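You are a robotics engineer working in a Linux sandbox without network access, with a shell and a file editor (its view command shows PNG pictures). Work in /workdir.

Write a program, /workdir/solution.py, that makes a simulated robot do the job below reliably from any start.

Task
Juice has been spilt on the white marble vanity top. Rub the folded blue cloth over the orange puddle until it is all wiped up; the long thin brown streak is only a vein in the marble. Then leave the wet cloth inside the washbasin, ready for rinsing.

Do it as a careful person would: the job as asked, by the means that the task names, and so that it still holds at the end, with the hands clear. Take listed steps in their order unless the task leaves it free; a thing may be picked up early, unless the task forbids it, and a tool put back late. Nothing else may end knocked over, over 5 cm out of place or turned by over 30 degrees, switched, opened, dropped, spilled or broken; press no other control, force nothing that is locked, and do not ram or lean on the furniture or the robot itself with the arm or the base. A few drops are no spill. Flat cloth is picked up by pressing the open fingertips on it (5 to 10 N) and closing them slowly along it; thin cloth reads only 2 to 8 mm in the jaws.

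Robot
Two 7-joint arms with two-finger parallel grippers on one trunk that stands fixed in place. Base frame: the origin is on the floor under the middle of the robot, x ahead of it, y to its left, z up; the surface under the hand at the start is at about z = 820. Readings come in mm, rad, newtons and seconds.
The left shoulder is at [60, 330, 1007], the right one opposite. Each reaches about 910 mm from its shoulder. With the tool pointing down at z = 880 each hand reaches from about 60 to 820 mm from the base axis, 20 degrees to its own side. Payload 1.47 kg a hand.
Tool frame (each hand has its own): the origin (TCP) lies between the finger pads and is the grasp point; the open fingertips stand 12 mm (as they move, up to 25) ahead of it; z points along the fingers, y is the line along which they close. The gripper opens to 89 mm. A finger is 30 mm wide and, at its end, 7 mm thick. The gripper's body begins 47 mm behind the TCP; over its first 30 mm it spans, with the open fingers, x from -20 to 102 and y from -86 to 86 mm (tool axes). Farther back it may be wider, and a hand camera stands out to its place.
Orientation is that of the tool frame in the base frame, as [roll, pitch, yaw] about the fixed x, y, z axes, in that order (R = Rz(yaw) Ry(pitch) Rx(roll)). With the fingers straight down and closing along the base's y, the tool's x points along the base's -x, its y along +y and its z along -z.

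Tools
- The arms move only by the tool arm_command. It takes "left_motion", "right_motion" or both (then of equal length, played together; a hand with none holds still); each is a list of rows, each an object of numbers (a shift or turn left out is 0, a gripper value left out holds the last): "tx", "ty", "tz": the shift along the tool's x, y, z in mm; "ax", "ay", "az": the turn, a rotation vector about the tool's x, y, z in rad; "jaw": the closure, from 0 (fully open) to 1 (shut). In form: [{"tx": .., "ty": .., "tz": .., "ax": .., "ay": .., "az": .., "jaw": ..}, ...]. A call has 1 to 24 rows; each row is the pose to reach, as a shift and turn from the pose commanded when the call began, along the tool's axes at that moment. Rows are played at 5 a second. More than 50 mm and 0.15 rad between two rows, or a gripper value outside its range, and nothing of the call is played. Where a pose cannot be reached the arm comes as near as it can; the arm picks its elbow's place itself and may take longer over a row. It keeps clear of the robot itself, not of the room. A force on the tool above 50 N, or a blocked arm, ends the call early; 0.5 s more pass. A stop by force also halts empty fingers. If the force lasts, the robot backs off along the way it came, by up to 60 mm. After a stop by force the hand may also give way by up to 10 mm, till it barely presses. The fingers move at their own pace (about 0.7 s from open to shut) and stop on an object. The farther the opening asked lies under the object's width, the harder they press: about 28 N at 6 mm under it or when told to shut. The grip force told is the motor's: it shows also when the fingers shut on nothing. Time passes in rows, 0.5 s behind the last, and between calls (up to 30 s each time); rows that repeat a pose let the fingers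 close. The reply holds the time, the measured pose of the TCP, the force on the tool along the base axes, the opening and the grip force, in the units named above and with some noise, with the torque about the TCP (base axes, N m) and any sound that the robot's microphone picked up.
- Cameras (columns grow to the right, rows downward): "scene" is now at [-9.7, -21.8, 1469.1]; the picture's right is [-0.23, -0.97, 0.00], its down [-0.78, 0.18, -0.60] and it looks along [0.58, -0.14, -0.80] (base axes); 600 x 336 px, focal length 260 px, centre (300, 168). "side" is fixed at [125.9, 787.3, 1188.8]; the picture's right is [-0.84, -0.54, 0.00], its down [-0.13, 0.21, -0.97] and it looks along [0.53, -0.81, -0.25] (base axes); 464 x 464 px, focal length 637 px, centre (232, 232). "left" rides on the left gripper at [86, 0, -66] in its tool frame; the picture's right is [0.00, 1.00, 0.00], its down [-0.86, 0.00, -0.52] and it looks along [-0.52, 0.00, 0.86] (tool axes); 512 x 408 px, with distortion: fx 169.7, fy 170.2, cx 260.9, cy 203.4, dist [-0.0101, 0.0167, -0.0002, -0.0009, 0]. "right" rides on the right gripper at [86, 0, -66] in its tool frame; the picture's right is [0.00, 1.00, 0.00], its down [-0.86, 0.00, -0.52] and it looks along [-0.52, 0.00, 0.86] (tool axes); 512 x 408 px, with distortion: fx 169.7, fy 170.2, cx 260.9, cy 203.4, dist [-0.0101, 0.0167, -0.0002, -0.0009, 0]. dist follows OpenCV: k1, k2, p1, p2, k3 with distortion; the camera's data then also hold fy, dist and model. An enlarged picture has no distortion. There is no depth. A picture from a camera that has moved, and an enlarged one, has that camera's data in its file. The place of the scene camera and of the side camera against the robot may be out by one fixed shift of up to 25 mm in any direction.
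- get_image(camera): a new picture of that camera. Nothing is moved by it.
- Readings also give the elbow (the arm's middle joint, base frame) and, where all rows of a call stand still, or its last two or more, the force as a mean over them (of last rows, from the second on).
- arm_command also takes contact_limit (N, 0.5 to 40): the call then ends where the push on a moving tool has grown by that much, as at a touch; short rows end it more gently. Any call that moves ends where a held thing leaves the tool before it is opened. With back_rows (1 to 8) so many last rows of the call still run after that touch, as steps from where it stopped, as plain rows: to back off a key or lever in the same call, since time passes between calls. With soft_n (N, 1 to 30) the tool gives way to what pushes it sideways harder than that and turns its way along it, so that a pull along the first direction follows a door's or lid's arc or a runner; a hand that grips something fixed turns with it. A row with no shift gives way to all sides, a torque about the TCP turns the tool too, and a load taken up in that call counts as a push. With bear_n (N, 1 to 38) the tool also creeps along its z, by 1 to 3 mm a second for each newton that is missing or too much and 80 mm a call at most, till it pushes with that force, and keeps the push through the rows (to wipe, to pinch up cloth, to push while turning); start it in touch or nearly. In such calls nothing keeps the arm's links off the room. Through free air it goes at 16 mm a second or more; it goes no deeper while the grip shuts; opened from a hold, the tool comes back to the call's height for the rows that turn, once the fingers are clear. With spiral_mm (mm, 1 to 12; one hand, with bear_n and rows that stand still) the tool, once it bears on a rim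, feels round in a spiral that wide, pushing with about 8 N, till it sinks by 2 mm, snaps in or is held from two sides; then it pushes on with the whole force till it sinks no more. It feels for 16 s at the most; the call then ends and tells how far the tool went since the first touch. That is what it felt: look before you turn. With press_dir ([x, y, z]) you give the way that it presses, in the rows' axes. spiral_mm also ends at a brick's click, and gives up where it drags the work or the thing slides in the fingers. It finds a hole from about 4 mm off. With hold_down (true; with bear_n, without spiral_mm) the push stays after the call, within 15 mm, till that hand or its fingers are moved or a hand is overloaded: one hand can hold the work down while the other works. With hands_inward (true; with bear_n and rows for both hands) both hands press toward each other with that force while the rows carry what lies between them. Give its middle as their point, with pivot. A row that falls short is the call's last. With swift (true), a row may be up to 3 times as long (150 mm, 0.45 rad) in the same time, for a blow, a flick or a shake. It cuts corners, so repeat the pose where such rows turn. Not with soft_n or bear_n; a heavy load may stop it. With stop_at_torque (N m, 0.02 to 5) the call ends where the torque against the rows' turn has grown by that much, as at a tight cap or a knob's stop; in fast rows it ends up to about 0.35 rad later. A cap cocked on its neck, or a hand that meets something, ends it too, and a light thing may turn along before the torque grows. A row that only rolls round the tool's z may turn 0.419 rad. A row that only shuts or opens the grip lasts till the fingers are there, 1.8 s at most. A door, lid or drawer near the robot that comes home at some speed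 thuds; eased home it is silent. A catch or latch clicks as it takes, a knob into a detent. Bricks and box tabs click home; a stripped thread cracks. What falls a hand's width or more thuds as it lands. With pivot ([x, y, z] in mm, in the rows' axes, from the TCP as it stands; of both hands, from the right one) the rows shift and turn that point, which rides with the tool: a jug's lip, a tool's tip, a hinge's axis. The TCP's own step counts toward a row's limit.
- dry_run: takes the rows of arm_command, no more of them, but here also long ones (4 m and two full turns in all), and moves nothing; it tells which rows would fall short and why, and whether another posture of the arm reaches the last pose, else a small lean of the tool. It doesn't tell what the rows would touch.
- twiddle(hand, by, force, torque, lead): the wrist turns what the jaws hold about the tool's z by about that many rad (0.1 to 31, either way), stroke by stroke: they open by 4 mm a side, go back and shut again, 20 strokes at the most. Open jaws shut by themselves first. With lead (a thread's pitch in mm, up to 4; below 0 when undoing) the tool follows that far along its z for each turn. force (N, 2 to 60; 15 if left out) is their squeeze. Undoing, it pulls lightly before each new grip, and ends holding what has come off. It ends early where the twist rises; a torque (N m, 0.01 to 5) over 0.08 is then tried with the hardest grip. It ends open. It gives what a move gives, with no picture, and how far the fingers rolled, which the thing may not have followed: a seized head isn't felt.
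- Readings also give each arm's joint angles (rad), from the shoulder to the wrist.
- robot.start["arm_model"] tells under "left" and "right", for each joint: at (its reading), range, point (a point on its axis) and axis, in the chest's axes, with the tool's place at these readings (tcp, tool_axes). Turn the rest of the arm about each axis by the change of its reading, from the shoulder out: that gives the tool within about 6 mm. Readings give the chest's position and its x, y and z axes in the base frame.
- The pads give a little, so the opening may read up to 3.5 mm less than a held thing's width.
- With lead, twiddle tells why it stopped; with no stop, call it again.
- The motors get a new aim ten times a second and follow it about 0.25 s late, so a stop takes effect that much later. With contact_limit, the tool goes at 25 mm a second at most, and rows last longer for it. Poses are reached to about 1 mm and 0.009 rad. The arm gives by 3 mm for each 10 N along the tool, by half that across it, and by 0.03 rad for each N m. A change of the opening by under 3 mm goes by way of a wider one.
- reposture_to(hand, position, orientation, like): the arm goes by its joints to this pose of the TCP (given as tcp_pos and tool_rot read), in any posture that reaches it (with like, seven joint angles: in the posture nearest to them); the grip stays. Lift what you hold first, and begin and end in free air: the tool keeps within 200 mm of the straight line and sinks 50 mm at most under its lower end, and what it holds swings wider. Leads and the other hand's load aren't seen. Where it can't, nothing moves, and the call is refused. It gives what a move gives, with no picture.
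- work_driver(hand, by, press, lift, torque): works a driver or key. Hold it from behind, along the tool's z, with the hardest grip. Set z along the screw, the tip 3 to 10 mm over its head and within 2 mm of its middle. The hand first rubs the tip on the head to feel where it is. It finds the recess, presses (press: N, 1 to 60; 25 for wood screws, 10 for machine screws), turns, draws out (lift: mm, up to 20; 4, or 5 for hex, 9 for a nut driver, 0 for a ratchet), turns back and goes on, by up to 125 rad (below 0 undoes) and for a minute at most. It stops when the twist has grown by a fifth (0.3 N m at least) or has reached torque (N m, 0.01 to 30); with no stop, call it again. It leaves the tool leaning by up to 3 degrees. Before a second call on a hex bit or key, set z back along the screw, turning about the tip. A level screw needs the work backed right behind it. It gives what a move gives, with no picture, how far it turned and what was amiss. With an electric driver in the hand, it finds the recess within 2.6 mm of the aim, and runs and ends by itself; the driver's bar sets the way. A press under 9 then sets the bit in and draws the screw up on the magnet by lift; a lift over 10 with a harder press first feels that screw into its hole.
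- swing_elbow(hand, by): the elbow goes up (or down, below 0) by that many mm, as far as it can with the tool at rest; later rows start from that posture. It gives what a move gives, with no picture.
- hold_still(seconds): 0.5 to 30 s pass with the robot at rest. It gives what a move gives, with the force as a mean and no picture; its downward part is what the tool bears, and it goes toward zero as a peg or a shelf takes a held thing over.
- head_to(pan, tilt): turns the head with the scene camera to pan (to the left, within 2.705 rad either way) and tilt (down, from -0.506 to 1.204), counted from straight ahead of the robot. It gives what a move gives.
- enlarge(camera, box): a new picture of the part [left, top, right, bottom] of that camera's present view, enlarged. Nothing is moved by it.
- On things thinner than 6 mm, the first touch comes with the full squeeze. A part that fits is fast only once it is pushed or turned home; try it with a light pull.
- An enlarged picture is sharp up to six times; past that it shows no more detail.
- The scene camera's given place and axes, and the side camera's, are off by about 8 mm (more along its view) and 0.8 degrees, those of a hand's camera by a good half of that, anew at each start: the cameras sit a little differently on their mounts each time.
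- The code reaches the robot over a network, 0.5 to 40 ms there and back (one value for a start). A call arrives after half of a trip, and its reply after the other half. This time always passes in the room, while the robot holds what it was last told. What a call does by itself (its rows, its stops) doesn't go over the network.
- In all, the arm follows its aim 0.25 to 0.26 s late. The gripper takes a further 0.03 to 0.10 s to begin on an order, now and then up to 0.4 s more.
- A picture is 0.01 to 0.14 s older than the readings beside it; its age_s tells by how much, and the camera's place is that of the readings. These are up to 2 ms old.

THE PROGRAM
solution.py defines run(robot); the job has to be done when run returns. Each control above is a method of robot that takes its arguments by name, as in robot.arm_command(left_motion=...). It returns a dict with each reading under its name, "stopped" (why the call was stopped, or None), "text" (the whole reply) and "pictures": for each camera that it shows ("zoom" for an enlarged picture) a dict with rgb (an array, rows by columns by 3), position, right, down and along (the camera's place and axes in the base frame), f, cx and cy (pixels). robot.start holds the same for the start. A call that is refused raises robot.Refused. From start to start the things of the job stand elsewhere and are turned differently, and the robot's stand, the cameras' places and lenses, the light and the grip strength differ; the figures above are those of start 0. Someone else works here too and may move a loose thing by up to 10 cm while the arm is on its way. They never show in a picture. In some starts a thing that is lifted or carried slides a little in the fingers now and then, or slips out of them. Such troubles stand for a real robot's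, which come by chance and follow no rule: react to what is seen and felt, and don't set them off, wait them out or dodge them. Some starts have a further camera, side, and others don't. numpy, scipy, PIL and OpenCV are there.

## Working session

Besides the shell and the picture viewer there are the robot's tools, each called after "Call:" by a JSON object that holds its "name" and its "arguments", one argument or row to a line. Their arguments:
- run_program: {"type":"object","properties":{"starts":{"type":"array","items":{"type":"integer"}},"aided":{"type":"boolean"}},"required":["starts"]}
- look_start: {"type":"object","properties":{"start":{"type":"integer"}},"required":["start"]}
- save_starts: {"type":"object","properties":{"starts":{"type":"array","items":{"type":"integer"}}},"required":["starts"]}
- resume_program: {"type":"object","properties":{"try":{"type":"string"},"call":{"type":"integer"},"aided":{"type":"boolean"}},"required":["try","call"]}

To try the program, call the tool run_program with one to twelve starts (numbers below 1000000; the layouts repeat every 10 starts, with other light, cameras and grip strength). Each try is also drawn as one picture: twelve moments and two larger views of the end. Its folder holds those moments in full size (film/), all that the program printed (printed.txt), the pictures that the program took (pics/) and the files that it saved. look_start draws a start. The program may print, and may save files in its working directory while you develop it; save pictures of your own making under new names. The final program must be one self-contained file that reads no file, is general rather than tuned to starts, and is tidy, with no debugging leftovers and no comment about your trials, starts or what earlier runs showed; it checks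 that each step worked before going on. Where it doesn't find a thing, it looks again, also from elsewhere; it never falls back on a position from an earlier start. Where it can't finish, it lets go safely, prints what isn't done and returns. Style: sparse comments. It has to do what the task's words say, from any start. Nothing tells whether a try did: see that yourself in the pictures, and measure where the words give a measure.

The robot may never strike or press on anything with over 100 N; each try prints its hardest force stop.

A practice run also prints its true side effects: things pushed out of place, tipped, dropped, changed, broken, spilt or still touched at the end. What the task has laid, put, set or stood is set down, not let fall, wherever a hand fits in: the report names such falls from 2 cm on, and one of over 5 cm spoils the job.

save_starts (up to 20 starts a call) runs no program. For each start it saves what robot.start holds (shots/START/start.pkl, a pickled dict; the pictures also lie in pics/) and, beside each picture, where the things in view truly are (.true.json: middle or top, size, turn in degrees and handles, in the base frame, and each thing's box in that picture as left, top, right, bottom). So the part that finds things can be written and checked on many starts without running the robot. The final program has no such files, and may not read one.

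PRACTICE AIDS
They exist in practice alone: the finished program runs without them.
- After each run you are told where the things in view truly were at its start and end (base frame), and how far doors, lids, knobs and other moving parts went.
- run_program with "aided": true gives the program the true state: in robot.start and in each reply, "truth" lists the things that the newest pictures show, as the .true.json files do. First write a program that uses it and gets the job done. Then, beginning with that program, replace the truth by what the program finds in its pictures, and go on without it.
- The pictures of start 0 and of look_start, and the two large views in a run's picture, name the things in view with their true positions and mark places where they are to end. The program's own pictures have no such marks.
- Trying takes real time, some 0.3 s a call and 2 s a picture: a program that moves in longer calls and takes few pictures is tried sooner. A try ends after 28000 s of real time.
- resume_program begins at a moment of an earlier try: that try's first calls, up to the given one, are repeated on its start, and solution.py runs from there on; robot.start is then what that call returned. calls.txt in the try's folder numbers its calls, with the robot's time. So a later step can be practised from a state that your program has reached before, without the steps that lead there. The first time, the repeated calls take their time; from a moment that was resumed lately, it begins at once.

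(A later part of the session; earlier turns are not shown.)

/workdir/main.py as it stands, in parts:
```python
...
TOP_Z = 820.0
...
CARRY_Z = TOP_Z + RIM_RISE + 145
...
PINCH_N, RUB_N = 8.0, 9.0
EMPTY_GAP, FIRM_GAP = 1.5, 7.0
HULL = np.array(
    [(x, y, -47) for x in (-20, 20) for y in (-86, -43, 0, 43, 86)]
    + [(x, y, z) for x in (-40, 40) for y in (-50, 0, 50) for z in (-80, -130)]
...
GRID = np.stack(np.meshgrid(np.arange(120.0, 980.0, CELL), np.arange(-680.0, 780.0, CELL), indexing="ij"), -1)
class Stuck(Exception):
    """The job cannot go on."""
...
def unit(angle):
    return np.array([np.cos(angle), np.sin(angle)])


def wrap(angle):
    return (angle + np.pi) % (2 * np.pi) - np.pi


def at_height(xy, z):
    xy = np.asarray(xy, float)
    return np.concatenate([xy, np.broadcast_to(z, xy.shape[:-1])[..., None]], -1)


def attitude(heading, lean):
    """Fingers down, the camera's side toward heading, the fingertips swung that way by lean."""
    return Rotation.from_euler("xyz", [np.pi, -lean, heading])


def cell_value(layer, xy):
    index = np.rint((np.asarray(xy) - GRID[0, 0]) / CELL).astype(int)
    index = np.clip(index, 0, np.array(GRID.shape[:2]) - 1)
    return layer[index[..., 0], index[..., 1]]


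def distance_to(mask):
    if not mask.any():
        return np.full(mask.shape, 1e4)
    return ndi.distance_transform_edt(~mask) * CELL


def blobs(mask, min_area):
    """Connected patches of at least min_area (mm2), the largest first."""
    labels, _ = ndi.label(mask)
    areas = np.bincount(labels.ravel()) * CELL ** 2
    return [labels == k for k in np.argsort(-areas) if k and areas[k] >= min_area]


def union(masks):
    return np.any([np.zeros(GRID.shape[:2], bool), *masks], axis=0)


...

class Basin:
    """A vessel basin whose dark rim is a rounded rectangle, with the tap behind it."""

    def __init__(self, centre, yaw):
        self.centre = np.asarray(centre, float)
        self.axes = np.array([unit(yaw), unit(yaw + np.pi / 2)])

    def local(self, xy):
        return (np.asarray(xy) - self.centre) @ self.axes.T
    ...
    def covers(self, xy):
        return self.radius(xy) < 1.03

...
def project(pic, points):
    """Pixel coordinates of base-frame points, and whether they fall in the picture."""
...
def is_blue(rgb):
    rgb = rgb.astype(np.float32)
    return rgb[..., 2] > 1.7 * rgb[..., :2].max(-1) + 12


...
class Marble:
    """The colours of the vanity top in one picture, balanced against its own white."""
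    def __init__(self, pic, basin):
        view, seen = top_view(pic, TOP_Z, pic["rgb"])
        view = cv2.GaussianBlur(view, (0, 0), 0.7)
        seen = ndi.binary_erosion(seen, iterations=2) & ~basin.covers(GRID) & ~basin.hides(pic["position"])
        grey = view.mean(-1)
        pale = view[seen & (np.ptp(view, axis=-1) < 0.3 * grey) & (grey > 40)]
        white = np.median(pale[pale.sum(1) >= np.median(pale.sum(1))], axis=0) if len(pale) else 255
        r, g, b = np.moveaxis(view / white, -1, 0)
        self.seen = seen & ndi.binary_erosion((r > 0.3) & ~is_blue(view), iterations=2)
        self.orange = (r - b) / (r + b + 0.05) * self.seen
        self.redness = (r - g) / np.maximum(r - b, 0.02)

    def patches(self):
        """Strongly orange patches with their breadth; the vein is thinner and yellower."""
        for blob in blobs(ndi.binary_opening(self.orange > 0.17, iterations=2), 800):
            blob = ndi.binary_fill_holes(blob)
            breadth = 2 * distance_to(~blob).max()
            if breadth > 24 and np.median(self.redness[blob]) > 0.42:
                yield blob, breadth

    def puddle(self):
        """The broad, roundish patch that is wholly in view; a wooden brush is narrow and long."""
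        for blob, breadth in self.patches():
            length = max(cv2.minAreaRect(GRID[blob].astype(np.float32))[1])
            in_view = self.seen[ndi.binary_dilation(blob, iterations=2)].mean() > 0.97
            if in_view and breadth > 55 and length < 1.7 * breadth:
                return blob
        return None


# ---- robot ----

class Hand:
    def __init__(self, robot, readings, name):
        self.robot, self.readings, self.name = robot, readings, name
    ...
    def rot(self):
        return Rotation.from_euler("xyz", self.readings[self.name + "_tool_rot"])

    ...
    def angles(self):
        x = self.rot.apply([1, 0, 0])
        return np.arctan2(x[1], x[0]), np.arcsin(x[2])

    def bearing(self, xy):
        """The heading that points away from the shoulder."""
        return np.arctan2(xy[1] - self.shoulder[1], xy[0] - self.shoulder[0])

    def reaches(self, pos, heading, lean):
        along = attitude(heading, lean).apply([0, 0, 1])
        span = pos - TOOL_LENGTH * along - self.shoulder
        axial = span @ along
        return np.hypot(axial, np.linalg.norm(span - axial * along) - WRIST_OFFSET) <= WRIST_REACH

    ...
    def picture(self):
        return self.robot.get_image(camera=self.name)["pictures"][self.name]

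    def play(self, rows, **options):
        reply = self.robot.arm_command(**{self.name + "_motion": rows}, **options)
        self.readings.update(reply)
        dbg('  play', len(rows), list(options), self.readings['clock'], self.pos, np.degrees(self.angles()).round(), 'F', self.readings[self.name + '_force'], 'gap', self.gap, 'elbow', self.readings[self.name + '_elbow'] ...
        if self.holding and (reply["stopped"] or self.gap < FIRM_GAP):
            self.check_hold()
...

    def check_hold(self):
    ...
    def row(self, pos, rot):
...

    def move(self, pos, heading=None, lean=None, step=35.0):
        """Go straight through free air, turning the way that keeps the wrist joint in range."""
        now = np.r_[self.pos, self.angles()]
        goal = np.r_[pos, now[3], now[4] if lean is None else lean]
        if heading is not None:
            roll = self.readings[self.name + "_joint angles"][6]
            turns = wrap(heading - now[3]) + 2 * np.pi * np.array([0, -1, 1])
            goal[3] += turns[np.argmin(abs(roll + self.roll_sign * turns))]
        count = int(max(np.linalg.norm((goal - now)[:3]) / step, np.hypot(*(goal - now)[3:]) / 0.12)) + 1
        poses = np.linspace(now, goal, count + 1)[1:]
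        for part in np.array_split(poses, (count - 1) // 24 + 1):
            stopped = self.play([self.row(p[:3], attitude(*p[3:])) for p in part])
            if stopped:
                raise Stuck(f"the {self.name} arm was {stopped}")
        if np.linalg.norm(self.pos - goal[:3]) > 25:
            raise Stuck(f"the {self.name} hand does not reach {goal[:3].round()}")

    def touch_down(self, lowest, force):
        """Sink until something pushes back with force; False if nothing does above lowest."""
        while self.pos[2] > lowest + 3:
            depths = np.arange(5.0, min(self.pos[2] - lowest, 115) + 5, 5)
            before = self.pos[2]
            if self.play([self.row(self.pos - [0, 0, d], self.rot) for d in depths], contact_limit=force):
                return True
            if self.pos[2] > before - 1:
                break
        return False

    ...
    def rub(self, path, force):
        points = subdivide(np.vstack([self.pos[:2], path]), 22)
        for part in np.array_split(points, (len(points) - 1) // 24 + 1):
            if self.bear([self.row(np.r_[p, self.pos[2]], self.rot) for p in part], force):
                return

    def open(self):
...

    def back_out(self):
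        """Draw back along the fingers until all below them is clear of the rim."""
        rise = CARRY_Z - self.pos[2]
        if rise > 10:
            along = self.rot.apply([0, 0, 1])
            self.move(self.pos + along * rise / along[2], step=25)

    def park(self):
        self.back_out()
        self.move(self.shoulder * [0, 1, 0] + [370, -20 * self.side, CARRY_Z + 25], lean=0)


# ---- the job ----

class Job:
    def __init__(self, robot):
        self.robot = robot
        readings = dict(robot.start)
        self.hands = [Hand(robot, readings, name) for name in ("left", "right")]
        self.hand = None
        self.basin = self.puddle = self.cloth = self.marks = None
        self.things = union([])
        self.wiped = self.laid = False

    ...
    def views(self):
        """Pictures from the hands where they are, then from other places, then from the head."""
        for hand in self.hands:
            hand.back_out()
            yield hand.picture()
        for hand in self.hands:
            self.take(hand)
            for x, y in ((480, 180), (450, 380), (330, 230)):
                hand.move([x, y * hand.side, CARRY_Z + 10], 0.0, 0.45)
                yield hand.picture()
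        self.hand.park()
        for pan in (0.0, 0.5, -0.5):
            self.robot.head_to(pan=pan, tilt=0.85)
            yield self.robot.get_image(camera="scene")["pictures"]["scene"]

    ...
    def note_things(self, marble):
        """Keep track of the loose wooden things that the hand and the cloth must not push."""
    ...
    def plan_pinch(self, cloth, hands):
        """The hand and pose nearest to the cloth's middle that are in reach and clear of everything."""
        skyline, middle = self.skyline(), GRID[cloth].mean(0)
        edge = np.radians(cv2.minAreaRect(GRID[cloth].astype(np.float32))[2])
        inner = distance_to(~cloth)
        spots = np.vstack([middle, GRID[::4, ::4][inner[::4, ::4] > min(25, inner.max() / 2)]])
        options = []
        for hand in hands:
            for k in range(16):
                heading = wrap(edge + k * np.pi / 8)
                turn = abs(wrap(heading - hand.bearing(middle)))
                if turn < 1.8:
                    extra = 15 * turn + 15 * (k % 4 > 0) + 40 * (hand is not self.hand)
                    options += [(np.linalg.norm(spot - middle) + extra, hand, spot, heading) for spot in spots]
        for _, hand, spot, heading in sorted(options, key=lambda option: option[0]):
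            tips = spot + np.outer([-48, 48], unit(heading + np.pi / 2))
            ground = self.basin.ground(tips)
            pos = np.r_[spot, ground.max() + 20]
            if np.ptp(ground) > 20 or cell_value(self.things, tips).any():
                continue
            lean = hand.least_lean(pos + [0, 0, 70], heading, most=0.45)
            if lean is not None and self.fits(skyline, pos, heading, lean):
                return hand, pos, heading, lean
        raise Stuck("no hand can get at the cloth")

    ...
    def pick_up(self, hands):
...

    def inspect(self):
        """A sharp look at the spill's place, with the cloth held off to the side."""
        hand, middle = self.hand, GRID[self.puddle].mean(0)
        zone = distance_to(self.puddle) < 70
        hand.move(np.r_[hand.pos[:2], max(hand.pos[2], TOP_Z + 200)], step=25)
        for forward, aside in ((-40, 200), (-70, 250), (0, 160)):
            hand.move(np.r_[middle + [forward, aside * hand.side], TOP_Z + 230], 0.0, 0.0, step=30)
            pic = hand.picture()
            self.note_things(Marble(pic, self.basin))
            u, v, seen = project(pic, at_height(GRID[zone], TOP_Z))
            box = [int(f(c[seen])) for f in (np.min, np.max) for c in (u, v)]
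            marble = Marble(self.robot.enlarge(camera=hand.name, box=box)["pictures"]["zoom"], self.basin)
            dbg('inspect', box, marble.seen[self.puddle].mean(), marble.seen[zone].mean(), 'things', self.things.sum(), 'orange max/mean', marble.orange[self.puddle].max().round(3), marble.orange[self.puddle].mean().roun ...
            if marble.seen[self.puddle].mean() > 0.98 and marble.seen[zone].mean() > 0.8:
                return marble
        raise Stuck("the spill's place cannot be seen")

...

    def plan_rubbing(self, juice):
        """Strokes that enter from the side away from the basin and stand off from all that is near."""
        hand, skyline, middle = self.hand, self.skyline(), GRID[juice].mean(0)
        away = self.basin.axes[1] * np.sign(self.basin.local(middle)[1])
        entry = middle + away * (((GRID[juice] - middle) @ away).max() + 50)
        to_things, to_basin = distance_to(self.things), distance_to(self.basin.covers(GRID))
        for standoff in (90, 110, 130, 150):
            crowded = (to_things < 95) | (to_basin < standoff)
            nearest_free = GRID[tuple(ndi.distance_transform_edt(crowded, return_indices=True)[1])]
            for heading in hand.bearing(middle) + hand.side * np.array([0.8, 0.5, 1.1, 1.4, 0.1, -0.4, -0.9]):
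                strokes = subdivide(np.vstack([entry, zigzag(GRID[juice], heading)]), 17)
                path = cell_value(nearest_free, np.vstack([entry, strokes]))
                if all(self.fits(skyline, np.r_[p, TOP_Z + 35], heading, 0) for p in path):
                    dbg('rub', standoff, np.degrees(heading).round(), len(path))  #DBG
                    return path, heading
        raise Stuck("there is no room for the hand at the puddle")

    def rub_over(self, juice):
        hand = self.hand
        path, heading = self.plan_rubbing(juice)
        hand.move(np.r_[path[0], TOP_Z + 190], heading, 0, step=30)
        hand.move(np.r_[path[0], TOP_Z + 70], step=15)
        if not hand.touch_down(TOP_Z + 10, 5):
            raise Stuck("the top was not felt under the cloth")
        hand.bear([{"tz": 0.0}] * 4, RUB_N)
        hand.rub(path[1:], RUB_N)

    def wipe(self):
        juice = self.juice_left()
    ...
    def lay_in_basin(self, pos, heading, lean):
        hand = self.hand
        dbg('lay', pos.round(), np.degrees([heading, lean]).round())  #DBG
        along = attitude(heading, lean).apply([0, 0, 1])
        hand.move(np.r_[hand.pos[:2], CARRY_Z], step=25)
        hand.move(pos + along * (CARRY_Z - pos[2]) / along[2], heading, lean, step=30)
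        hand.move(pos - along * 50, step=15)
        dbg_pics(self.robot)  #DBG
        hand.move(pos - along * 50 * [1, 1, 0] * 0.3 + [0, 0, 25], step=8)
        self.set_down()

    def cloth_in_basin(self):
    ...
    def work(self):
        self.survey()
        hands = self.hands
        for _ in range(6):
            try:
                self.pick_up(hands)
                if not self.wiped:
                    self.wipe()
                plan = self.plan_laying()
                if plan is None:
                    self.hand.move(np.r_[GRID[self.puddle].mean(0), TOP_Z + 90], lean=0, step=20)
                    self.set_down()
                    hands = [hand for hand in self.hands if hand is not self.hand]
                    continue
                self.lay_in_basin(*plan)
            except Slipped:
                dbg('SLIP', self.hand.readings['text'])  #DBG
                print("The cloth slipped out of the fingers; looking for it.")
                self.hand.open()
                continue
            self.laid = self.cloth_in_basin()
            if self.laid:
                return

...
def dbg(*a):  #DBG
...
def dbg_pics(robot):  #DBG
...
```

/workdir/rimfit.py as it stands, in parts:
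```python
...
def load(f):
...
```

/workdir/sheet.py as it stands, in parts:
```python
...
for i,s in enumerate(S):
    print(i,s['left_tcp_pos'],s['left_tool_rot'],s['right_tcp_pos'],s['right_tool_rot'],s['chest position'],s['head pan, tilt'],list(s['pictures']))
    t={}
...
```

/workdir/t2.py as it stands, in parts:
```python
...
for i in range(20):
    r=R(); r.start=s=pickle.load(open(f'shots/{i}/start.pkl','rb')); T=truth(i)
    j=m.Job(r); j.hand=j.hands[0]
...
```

```bash
cd /workdir; python - <<'E'
s=open('main.py').read()
def rep(a,b,cnt=1):
    global s
    assert s.count(a)>=1,a
    s=s.replace(a,b)
def between(a,b,new):
    global s
    i=s.index(a); j=s.index(b,i); s=s[:i]+new+s[j:]
rep("EMPTY_GAP, FIRM_GAP = 1.5, 7.0\n","EMPTY_GAP, FIRM_GAP = 1.5, 7.0\nJUICE_REDNESS = 0.42\n")
rep('''        self.seen = seen & ndi.binary_erosion((r > 0.3) & ~is_blue(view), iterations=2)
''','''        glare = ndi.binary_opening((b > 1.25) | (view.min(-1) > 250), iterations=3)
        self.seen = seen & ndi.binary_erosion((r > 0.3) & ~is_blue(view) & ~glare, iterations=2)
''')
rep("np.median(self.redness[blob]) > 0.42:","np.median(self.redness[blob]) > JUICE_REDNESS:")
rep('''                return blob
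        return None

''','''                return blob
        return None

    def stains(self):
        """Whatever has the juice's hue, down to specks and thin films."""
        return union(blob for blob in blobs(self.orange > 0.05, 12) if np.median(self.redness[blob]) > JUICE_REDNESS)

''')
between("    def move(self, pos","    def touch_down",'''    def line_to(self, pos, heading, lean, step):
        """Poses (x, y, z, heading, lean) on a straight way, turning so that the wrist joint stays in range."""
        now = np.r_[self.pos, self.angles()]
        goal = np.r_[pos, now[3], now[4] if lean is None else lean]
        if heading is not None:
            roll = self.readings[self.name + "_joint angles"][6]
            turns = wrap(heading - now[3]) + 2 * np.pi * np.array([0, -1, 1])
            goal[3] += turns[np.argmin(abs(roll + self.roll_sign * turns))]
        count = int(max(np.linalg.norm((goal - now)[:3]) / step, np.hypot(*(goal - now)[3:]) / 0.12)) + 1
        return np.linspace(now, goal, count + 1)[1:]

    def move(self, pos, heading=None, lean=None, step=35.0):
        for _ in range(4):
            stopped = None
            for part in in_calls(self.line_to(pos, heading, lean, step)):
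                stopped = self.play([self.row(p[:3], attitude(*p[3:])) for p in part])
                if stopped:
                    break
            if stopped and ("force" in stopped or "block" in stopped):
                raise Stuck(f"the {self.name} arm met something on its way")
            if np.linalg.norm(self.pos - pos) < 15:
                return
        raise Stuck(f"the {self.name} hand does not reach {np.round(pos)}")

''')
rep("        for part in np.array_split(points, (len(points) - 1) // 24 + 1):","        for part in in_calls(points):")
rep("class Basin:",'''def in_calls(rows):
    return np.array_split(rows, (len(rows) - 1) // 24 + 1)


class Basin:''')
between("    def back_out","    def park",'''    def back_out(self):
        """Draw back along the fingers until all below them is clear of the rim."""
        along = self.rot.apply([0, 0, 1])
        for height in (CARRY_Z - 90, CARRY_Z):
            pos = self.pos + along * (height - self.pos[2]) / along[2]
            if height == CARRY_Z or not self.reaches(pos, *self.angles()):
                pass
        rise = CARRY_Z - self.pos[2]
        if rise > 10:
            pos = self.pos + along * rise / along[2]
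            while not self.reaches(pos, *self.angles()):
                pos[:2] -= 5 * unit(self.bearing(pos))
            self.move(pos, step=25)

''')
between("        for height in (CARRY_Z - 90","        rise = CARRY_Z","")
rep("self.basin = self.puddle = self.cloth = self.marks = None","self.basin = self.puddle = None")
rep("self.wiped = self.laid = False","self.rubbed = self.wiped = self.laid = False")
rep('''        for hand in self.hands:
            hand.back_out()
            yield hand.picture()
        for hand in self.hands:
''','''        hands = sorted(self.hands, key=lambda hand: hand is not self.hand)
        for hand in hands:
            hand.back_out()
            yield hand.picture()
        for hand in hands:
''')
rep('''        inner = distance_to(~cloth)
''','''        inner, to_things = distance_to(~cloth), distance_to(self.things)
''')
rep('''            tips = spot + np.outer([-48, 48], unit(heading + np.pi / 2))
            ground = self.basin.ground(tips)
''','''            sweep = spot + np.outer(np.linspace(-48, 48, 5), unit(heading + np.pi / 2))
            ground = self.basin.ground(sweep)
''')
rep("cell_value(self.things, tips).any():","cell_value(to_things, sweep).min() < 25:")
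between("    def inspect(self):","    def plan_rubbing",'''    def lookouts(self):
        """Poses that show the spill's place beside the held cloth, those over bare marble first."""
        hand, middle = self.hand, GRID[self.puddle].mean(0)
        room = distance_to(self.things | self.basin.covers(GRID))
        poses = []
        for angle in np.radians([20, 35, 90, 5, 75, 50]):
            heading = hand.side * (angle - np.pi / 2)
            pos = np.r_[middle + 235 * unit(hand.side * angle) - 65 * unit(heading), TOP_Z + 230]
            if hand.reaches(pos, heading, 0):
                poses.append((pos, heading))
        return sorted(poses, key=lambda pose: -min(cell_value(room, pose[0][:2]), 130))

    def inspect(self):
        """A sharp look at the spill's place."""
        hand, zone = self.hand, distance_to(self.puddle) < 70
        hand.back_out(TOP_Z + 200)
        for pos, heading in self.lookouts():
            hand.move(pos, heading, 0, step=30)
            pic = hand.picture()
            self.note_things(Marble(pic, self.basin))
            u, v, seen = project(pic, at_height(GRID[zone], TOP_Z))
            box = [int(f(c[seen])) for f in (np.min, np.max) for c in (u, v)]
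            marble = Marble(self.robot.enlarge(camera=hand.name, box=box)["pictures"]["zoom"], self.basin)
            dbg('inspect', box, marble.seen[self.puddle].mean().round(2), marble.seen[zone].mean().round(2), 'things', self.things.sum(), 'orange max/mean', marble.orange[self.puddle].max().round(3), marble.orange[self.puddle].mean().round(3), [(int(x.sum() * 6.25), float(np.median(marble.redness[x]).round(2))) for x in blobs(marble.orange > 0.05, 12)][:8])  #DBG
            if marble.seen[self.puddle].mean() > 0.98 and marble.seen[zone].mean() > 0.8:
                return marble
        raise Stuck("the spill's place cannot be seen")

    def juice_left(self):
        marble = self.inspect()
        if not self.rubbed:
            closer = marble.puddle()
            self.puddle = self.puddle if closer is None else closer
            return self.puddle
        return marble.stains() & (distance_to(self.puddle) < 110) & (distance_to(self.things) > 15)

''')
rep('''    def back_out(self):
        """Draw back along the fingers until all below them is clear of the rim."""
''','''    def back_out(self, height=CARRY_Z):
        """Draw back along the fingers up to height, and toward the shoulder if reach asks for it."""
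''')
rep("rise = CARRY_Z - self.pos[2]","rise = height - self.pos[2]")
rep('''        hand.rub(path[1:], RUB_N)
''','''        hand.rub(path[1:], RUB_N)
        self.rubbed = True
''')
rep("        hand.move(np.r_[hand.pos[:2], CARRY_Z], step=25)\n","        hand.back_out()\n")
rep('''        hand.move(pos - along * 50, step=15)
        dbg_pics(self.robot)  #DBG
        hand.move(pos - along * 50 * [1, 1, 0] * 0.3 + [0, 0, 25], step=8)
''','''        hand.move(pos - along * 70, step=15)
        hand.move(pos + [0, 0, 25], step=8)
''')
rep('''                self.pick_up(hands)
''','''                self.pick_up(hands)
                self.laid = False
''')
rep('''                self.hand.open()
                continue
''','''                self.hand.open()
                self.laid = self.cloth_in_basin()
                continue
''')
open('main.py','w').write(s)
E
cat > harness.py <<'E'

SCEN = %s
_key = lambda r: tuple(r.start['left_tcp_pos'])
_run = run
def run(robot):
    sc = SCEN[_key(robot)]; dbg('SCENARIO', sc); print(sc)
    done = []
    def drop(hand):
        done.append(1); hand.holding = False
        hand.play([{'jaw': 0.0}] * 3)
        if hand.pos[2] < 900: hand.move(hand.pos + [0, 0, 60], step=20)
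        hand.play([{'jaw': 1.0}] * 2); hand.holding = True
        dbg_pics(robot); hand.check_hold()
    if sc[0] == 'half':
        o = Job.plan_rubbing
        def pr(self, juice):
            path, h = o(self, juice)
            if not done:
                done.append(1); m = GRID[juice].mean(0); path = np.array([m + d for d in sc[1]], float)
            return path, h
        Job.plan_rubbing = pr
    if sc[0] == 'inspect':
        o = Job.rub_over
        def f(self, j):
            if not done: drop(self.hand)
            o(self, j)
        Job.rub_over = f
    if sc[0] == 'rub':
        o = Hand.rub
        def f(self, path, force):
            if not done: o(self, path[:5], force); drop(self)
            o(self, path, force)
        Hand.rub = f
    if sc[0] == 'carry':
        o = Job.lay_in_basin
        Job.wipe = lambda self: setattr(self, 'wiped', True)
        def f(self, pos, heading, lean):
            if not done:
                self.hand.back_out()
                self.hand.move(np.r_[self.basin.centre + sc[1], sc[2]], heading, lean * sc[3], step=30); drop(self.hand)
            o(self, pos, heading, lean)
        Job.lay_in_basin = f
    _run(robot)
E
cat > mk.py <<'E'
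import pickle,sys
sc=eval(sys.argv[1])
d={tuple(pickle.load(open(f'shots/{i}/start.pkl','rb'))['left_tcp_pos']):v for i,v in sc.items()}
open('solution.py','w').write(open('main.py').read()+open('harness.py').read()%repr(d))
E
cat > log.sh <<'E'
for d in "$@"; do echo "== $d"; grep -vE '^  (play|hold)' $d/dbg.txt | grep -vE '^(left|right|chest|head)' | sed 's/np.float64//g;s/array//g' | cut -c1-170; done
E
python mk.py "{10:('half',[(0,110),(0,85),(0,110)]),11:('inspect',),12:('rub',),13:('carry',(-150,200),1090,0.6),14:('carry',(-110,100),1080,1),15:('carry',(-90,290),1090,0.3)}"; python -c "import solution"
```

```text
(no output)
```

Call:
{"name": "run_program", "arguments": {
  "starts": [10,11,12,13,14,15]
}}

```text
start 10: the program ran to its end; ended at 4 s after 4 calls; force stops 0; side effects: none; picture: runs/007_start10/film.png
truly, at the start (base frame, mm): microfibre cloth middle [695.0, 254.0, 827.0]; basin bowl top [740.0, -190.0, 838.0], turned -90.0 degrees; right vanity drawer middle [416.0, -279.0, 732.0], slid to 0.0 (shut 0.0, open 300.0); middle vanity drawer middle [417.0, 260.0, 733.0], slid to 0.0 (shut 0.0, open 300.0)
truly, at the end (base frame, mm): microfibre cloth middle [695.0, 254.0, 827.0]; basin bowl top [740.0, -190.0, 838.0], turned -90.0 degrees; middle vanity drawer middle [417.0, 260.0, 733.0], slid to 0.0 (shut 0.0, open 300.0); right vanity drawer middle [416.0, -279.0, 732.0], slid to 0.0 (shut 0.0, open 300.0)
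truly, parts that move: right vanity drawer slides from 0 (shut) to 300 (open) mm: 0 at the start, 0 to 0 on the way, 0 at the end; middle vanity drawer slides from 0 (shut) to 300 (open) mm: 0 at the start, 0 to 0 on the way, 0 at the end
('half', [(0, 110), (0, 85), (0, 110)])
Had to stop: the right arm met something on its way.
Not done: the juice is not all wiped up.
Not done: the cloth is not in the basin.

start 11: the program ran to its end; ended at 114 s after 67 calls; force stops 0; side effects: none; picture: runs/007_start11/film.png
truly, at the start (base frame, mm): microfibre cloth middle [595.0, 204.0, 827.0]; basin bowl top [640.0, -240.0, 838.0], turned -90.0 degrees; middle vanity drawer middle [317.0, 210.0, 733.0], slid to 0.0 (shut 0.0, open 300.0); nail brush middle [309.0, 450.0, 837.0], turned -90.0 degrees; right vanity drawer middle [316.0, -329.0, 732.0], slid to 0.0 (shut 0.0, open 300.0)
truly, at the end (base frame, mm): microfibre cloth middle [619.0, -230.0, 862.0]; basin bowl top [640.0, -240.0, 838.0], turned -90.0 degrees; nail brush middle [309.0, 450.0, 837.0], turned -90.0 degrees; right vanity drawer middle [316.0, -329.0, 732.0], slid to 0.0 (shut 0.0, open 300.0); middle vanity drawer middle [317.0, 210.0, 733.0], slid to 0.0 (shut 0.0, open 300.0)
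truly, parts that move: middle vanity drawer slides from 0 (shut) to 300 (open) mm: 0 at the start, 0 to 0 on the way, 0 at the end; right vanity drawer slides from 0 (shut) to 300 (open) mm: 0 at the start, 0 to 0 on the way, 0 at the end; tap lever turns from 0 (shut) to 24 (open) degrees: -0 at the start, -0 to -0 on the way, -0 at the end; tap temperature collar turns from -45 (shut) to 45 (open) degrees: -0 at the start, -0 to -0 on the way, -0 at the end; spray trigger turns from 0 (shut) to 24 (open) degrees: -0 at the start, -0 to -0 on the way, -0 at the end
('inspect',)
The cloth slipped out of the fingers; looking for it.
Done: the juice is wiped up and the cloth lies in the basin.

start 12: the program ran to its end; ended at 138 s after 81 calls; force stops 0; side effects: none; picture: runs/007_start12/film.png
truly, at the start (base frame, mm): microfibre cloth middle [595.0, 254.0, 827.0]; basin bowl top [640.0, -190.0, 838.0], turned -90.0 degrees; middle vanity drawer middle [317.0, 260.0, 733.0], slid to 0.0 (shut 0.0, open 300.0); right vanity drawer middle [316.0, -279.0, 732.0], slid to 0.0 (shut 0.0, open 300.0)
truly, at the end (base frame, mm): microfibre cloth middle [636.0, -192.0, 861.0]; basin bowl top [640.0, -190.0, 838.0], turned -90.0 degrees; middle vanity drawer middle [317.0, 260.0, 733.0], slid to 0.0 (shut 0.0, open 300.0); right vanity drawer middle [316.0, -279.0, 732.0], slid to 0.0 (shut 0.0, open 300.0)
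truly, parts that move: middle vanity drawer slides from 0 (shut) to 300 (open) mm: 0 at the start, 0 to 0 on the way, 0 at the end; right vanity drawer slides from 0 (shut) to 300 (open) mm: 0 at the start, 0 to 0 on the way, 0 at the end; spray trigger turns from 0 (shut) to 24 (open) degrees: -0 at the start, -0 to -0 on the way, -0 at the end
('rub',)
The cloth slipped out of the fingers; looking for it.
Done: the juice is wiped up and the cloth lies in the basin.

start 13: the program ran to its end; ended at 92 s after 78 calls; force stops 0; side effects: blue cloth was laid on the spill, not wiped over it; picture: runs/007_start13/film.png
truly, at the start (base frame, mm): microfibre cloth middle [645.0, 204.0, 827.0]; basin bowl top [690.0, -240.0, 838.0], turned -90.0 degrees; middle vanity drawer middle [367.0, 210.0, 733.0], slid to 0.0 (shut 0.0, open 300.0); nail brush middle [509.0, 450.0, 837.0], turned -90.0 degrees; right vanity drawer middle [366.0, -328.0, 732.0], slid to 0.0 (shut 0.0, open 300.0)
truly, at the end (base frame, mm): microfibre cloth middle [545.0, -42.0, 924.0]; basin bowl top [690.0, -240.0, 838.0], turned -90.0 degrees; nail brush middle [509.0, 450.0, 837.0], turned -90.0 degrees; right vanity drawer middle [366.0, -328.0, 732.0], slid to 0.0 (shut 0.0, open 300.0); middle vanity drawer middle [367.0, 210.0, 733.0], slid to 0.0 (shut 0.0, open 300.0)
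truly, parts that move: middle vanity drawer slides from 0 (shut) to 300 (open) mm: 0 at the start, 0 to 0 on the way, 0 at the end; right vanity drawer slides from 0 (shut) to 300 (open) mm: 0 at the start, 0 to 0 on the way, 0 at the end; tap lever turns from 0 (shut) to 24 (open) degrees: -0 at the start, -0 to -0 on the way, -0 at the end
('carry', (-150, 200), 1090, 0.6)
The cloth slipped out of the fingers; looking for it.
Had to stop: the hand could not be placed on the cloth.
Not done: the cloth is not in the basin.

start 14: the program ran to its end; ended at 73 s after 47 calls; force stops 0; side effects: blue cloth was laid on the spill, not wiped over it; picture: runs/007_start14/film.png
truly, at the start (base frame, mm): microfibre cloth middle [645.0, 204.0, 827.0]; basin bowl top [690.0, -240.0, 838.0], turned -90.0 degrees; middle vanity drawer middle [367.0, 210.0, 733.0], slid to 0.0 (shut 0.0, open 300.0); right vanity drawer middle [366.0, -329.0, 732.0], slid to 0.0 (shut 0.0, open 300.0)
truly, at the end (base frame, mm): microfibre cloth middle [670.0, -223.0, 859.0]; basin bowl top [690.0, -240.0, 838.0], turned -90.0 degrees; nail brush middle [450.0, 552.0, 837.0], turned -90.0 degrees; right vanity drawer middle [366.0, -329.0, 732.0], slid to 0.0 (shut 0.0, open 300.0); middle vanity drawer middle [367.0, 210.0, 733.0], slid to 0.0 (shut 0.0, open 300.0)
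truly, parts that move: middle vanity drawer slides from 0 (shut) to 300 (open) mm: 0 at the start, 0 to 0 on the way, 0 at the end; right vanity drawer slides from 0 (shut) to 300 (open) mm: 0 at the start, 0 to 0 on the way, 0 at the end; tap lever turns from 0 (shut) to 24 (open) degrees: -0 at the start, -0 to -0 on the way, -0 at the end; tap temperature collar turns from -45 (shut) to 45 (open) degrees: -0 at the start, -0 to -0 on the way, -0 at the end; spray trigger turns from 0 (shut) to 24 (open) degrees: -0 at the start, -0 to -0 on the way, -0 at the end
('carry', (-110, 100), 1080, 1)
The cloth slipped out of the fingers; looking for it.
Done: the juice is wiped up and the cloth lies in the basin.

start 15: the program ran to its end; ended at 76 s after 50 calls; force stops 0; side effects: blue cloth was laid on the spill, not wiped over it; picture: runs/007_start15/film.png
truly, at the start (base frame, mm): microfibre cloth middle [645.0, 204.0, 827.0]; basin bowl top [690.0, -240.0, 838.0], turned -90.0 degrees; middle vanity drawer middle [367.0, 210.0, 733.0], slid to 0.0 (shut 0.0, open 300.0); right vanity drawer middle [366.0, -328.0, 732.0], slid to 0.0 (shut 0.0, open 300.0); nail brush middle [535.0, 450.0, 837.0], turned -90.0 degrees
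truly, at the end (base frame, mm): microfibre cloth middle [654.0, -245.0, 866.0]; nail brush middle [535.0, 450.0, 837.0], turned -90.0 degrees; right vanity drawer middle [366.0, -328.0, 732.0], slid to 0.0 (shut 0.0, open 300.0); middle vanity drawer middle [367.0, 210.0, 733.0], slid to 0.0 (shut 0.0, open 300.0)
truly, parts that move: middle vanity drawer slides from 0 (shut) to 300 (open) mm: 0 at the start, 0 to 0 on the way, 0 at the end; right vanity drawer slides from 0 (shut) to 300 (open) mm: 0 at the start, 0 to 0 on the way, 0 at the end; tap lever turns from 0 (shut) to 24 (open) degrees: -0 at the start, -0 to -0 on the way, -0 at the end; tap temperature collar turns from -45 (shut) to 45 (open) degrees: -0 at the start, -0 to -0 on the way, -0 at the end; spray trigger turns from 0 (shut) to 24 (open) degrees: -0 at the start, -0 to -0 on the way, -0 at the end
('carry', (-90, 290), 1090, 0.3)
The cloth slipped out of the fingers; looking for it.
Done: the juice is wiped up and the cloth lies in the basin.
```

```bash
cd /workdir; cut -c1-400 runs/007_start10/dbg.txt; bash log.sh runs/007_start1[1-5]; python mont.py runs/007_start13 '*side,*scene' 0.8
```

```text
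SCENARIO ('half', [(0, 110), (0, 85), (0, 110)])
  play 3 [] 1.2 [ 431.1 -167.4 1090. ] [180.  -0.] F [-0.3, -0.2, 0.1] gap 88.5 elbow [86.3, -415.3, 1290.2] j [1.937, -2.463] None
  play 5 [] 3.6 [ 384.2 -278.9 1109.6] [-180.   -0.] F [-0.3, 0.1, 0.3] gap 88.5 elbow [28.1, -491.3, 1256.5] j [2.077, -2.531] stopped in row 5 (right hand): the arm was blocked (forearm on something outside); the commanded pose is now the measured one
== runs/007_start11
SCENARIO ('inspect',)
basin 0.7779897571176215 [ 632.5 -237.5] [1. 0.]
puddle [375.99788807 103.0781415 ] things 650
plan left [599. 207. 840.] [0. 0.] cloth [599. 207.] 35643.75
  high (([593., 201.]), (34550.0))
  low (([595., 202.]), (33962.5))
  touch (([596., 199.]), (34512.5))
inspect [339, 0, 510, 183] 1.0 0.97 things 1064 orange max/mean 0.382 0.306 [(6831, 0.5400000214576721), (2725, 0.33000001311302185)]
juice 6093.75 [366.99230769 102.84615385]
SLIP clock: 34.4
in basin 1.97 2.4
plan left [573. 256. 840.] [22.  0.] cloth [573. 256.] 31031.25
  high (([578., 248.]), (31087.5))
  low (([580., 248.]), (31287.5))
  touch (([580., 246.]), (32243.75))
inspect [338, 0, 510, 187] 1.0 0.97 things 1016 orange max/mean 0.386 0.348 [(6793, 0.5400000214576721), (3018, 0.33000001311302185)]
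juice 6100.0 [367.16188525 102.55379098]
rub 90 -88.0 82
inspect [340, 0, 510, 185] 1.0 0.97 things 1009 orange max/mean 0.008 0.002 [(3068, 0.33000001311302185)]
lay [ 618. -223.  873.] [-45.  24.]
in basin 0.25 0.57
== runs/007_start12
SCENARIO ('rub',)
basin 0.8106738719513312 [ 647.5 -197.5] [1. 0.]
puddle [367.125    139.328125] things 255
plan left [588. 247. 840.] [3. 0.] cloth [588. 247.] 35212.5
  high (([601., 263.]), (35656.25))
plan left [601. 263. 840.] [0. 0.] cloth [601. 263.] 35656.25
  high (([602., 262.]), (35287.5))
  low (([603., 262.]), (35400.0))
  touch (([602., 261.]), (37187.5))
inspect [339, 0, 510, 185] 1.0 0.98 things 551 orange max/mean 0.388 0.272 [(6806, 0.5400000214576721), (3000, 0.33000001311302185)]
juice 6100.0 [380.60194672 145.99385246]
rub 90 50.0 80
SLIP clock: 52.1
in basin 1.79 2.1
plan left [376. 177. 840.] [-42.   0.] cloth [376. 177.] 20631.25
  high (([390., 169.]), (20718.75))
plan left [390. 169. 840.] [-36.   0.] cloth [390. 169.] 20718.75
  high (([389., 170.]), (20375.0))
  low (([389., 171.]), (21787.5))
  touch (([385., 172.]), (24400.0))
inspect [338, 0, 510, 185] 1.0 0.98 things 573 orange max/mean 0.008 0.001 [(3137, 0.33000001311302185)]
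juice 6100.0 [380.60194672 145.99385246]
rub 90 50.0 80
inspect [338, 0, 510, 184] 1.0 0.98 things 562 orange max/mean 0.006 0.001 [(3200, 0.33000001311302185)]
lay [ 633. -184.  873.] [-42.  19.]
in basin 0.25 0.55
== runs/007_start13
SCENARIO ('carry', (-150, 200), 1090, 0.6)
basin 0.54905867277321 [ 687.5 -237.5] [1. 0.]
puddle [424.95118191  92.98561151] things 773
plan left [648. 200. 840.] [2. 0.] cloth [648. 200.] 36593.75
  high (([642., 209.]), (35956.25))
  low (([644., 208.]), (35575.0))
  touch (([641., 205.]), (37268.75))
SLIP clock: 35.6
in basin 1.07 1.42
plan left [540. -40. 965.] [-45.   0.] cloth [527. -24.] 26331.25
  high (([561., -53.]), (10150.0))
plan left [550. -30. 965.] [-45.   0.] cloth [561. -53.] 10150.0
  high (([561., -54.]), (10143.75))
  low (([561., -53.]), (10025.0))
  touch (([406.,  88.]), (29562.5))
plan left [550. -30. 965.] [-45.   0.] cloth [561. -54.] 10075.0
  high (([561., -54.]), (10118.75))
  low (([561., -53.]), (10143.75))
  touch (([406.,  89.]), (29181.25))
plan left [550. -30. 965.] [-45.   0.] cloth [561. -54.] 10093.75
  high (([561., -54.]), (10106.25))
  low (([561., -54.]), (10118.75))
  touch (([407.,  92.]), (27068.75))
plan left [550. -30. 965.] [-45.   0.] cloth [561. -54.] 10137.5
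  high (([561., -54.]), (10100.0))
  low (([561., -54.]), (10031.25))
  touch (([404.,  97.]), (26700.0))
plan left [550. -30. 965.] [-45.   0.] cloth [561. -54.] 10087.5
  high (([561., -54.]), (10143.75))
  low (([561., -54.]), (10018.75))
  touch (([404.,  96.]), (26375.0))
== runs/007_start14
SCENARIO ('carry', (-110, 100), 1080, 1)
basin 0.7599025925154146 [ 685. -240.] [1. 0.]
puddle [421.05248918  96.97510823] things 712
plan left [642. 202. 840.] [0. 0.] cloth [642. 202.] 35612.5
  high (([646., 209.]), (34087.5))
  low (([650., 208.]), (33175.0))
  touch (([649., 207.]), (32918.75))
SLIP clock: 34.4
in basin 0.48 0.85
plan left [ 630. -160.  863.] [-39.  18.] cloth [ 620. -158.] 26443.75
  high (([ 622., -158.]), (25750.0))
  low (([ 624., -160.]), (24868.75))
  touch (([ 636., -171.]), (20000.0))
lay [ 670. -227.  873.] [-42.  36.]
in basin 0.27 0.61
== runs/007_start15
SCENARIO ('carry', (-90, 290), 1090, 0.3)
basin 0.6004855960052737 [ 680.  -232.5] [1. 0.]
puddle [417.53784057 106.53128153] things 833
plan left [643. 213. 840.] [0. 0.] cloth [643. 213.] 37606.25
  high (([647., 196.]), (38318.75))
plan left [647. 196. 840.] [0. 0.] cloth [647. 196.] 38318.75
  high (([647., 195.]), (38381.25))
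  low (([644., 194.]), (42043.75))
  touch (([632., 189.]), (47806.25))
SLIP clock: 35.0
in basin 1.21 1.52
plan right [570.  80. 840.] [93.  0.] cloth [583.  64.] 17362.5
  high (([588.,  72.]), (17156.25))
  low (([588.,  71.]), (17643.75))
  touch (([581.,  71.]), (16381.25))
lay [ 660. -236.  873.] [ 9. 19.]
in basin 0.22 0.46
4 (1600, 639)
```

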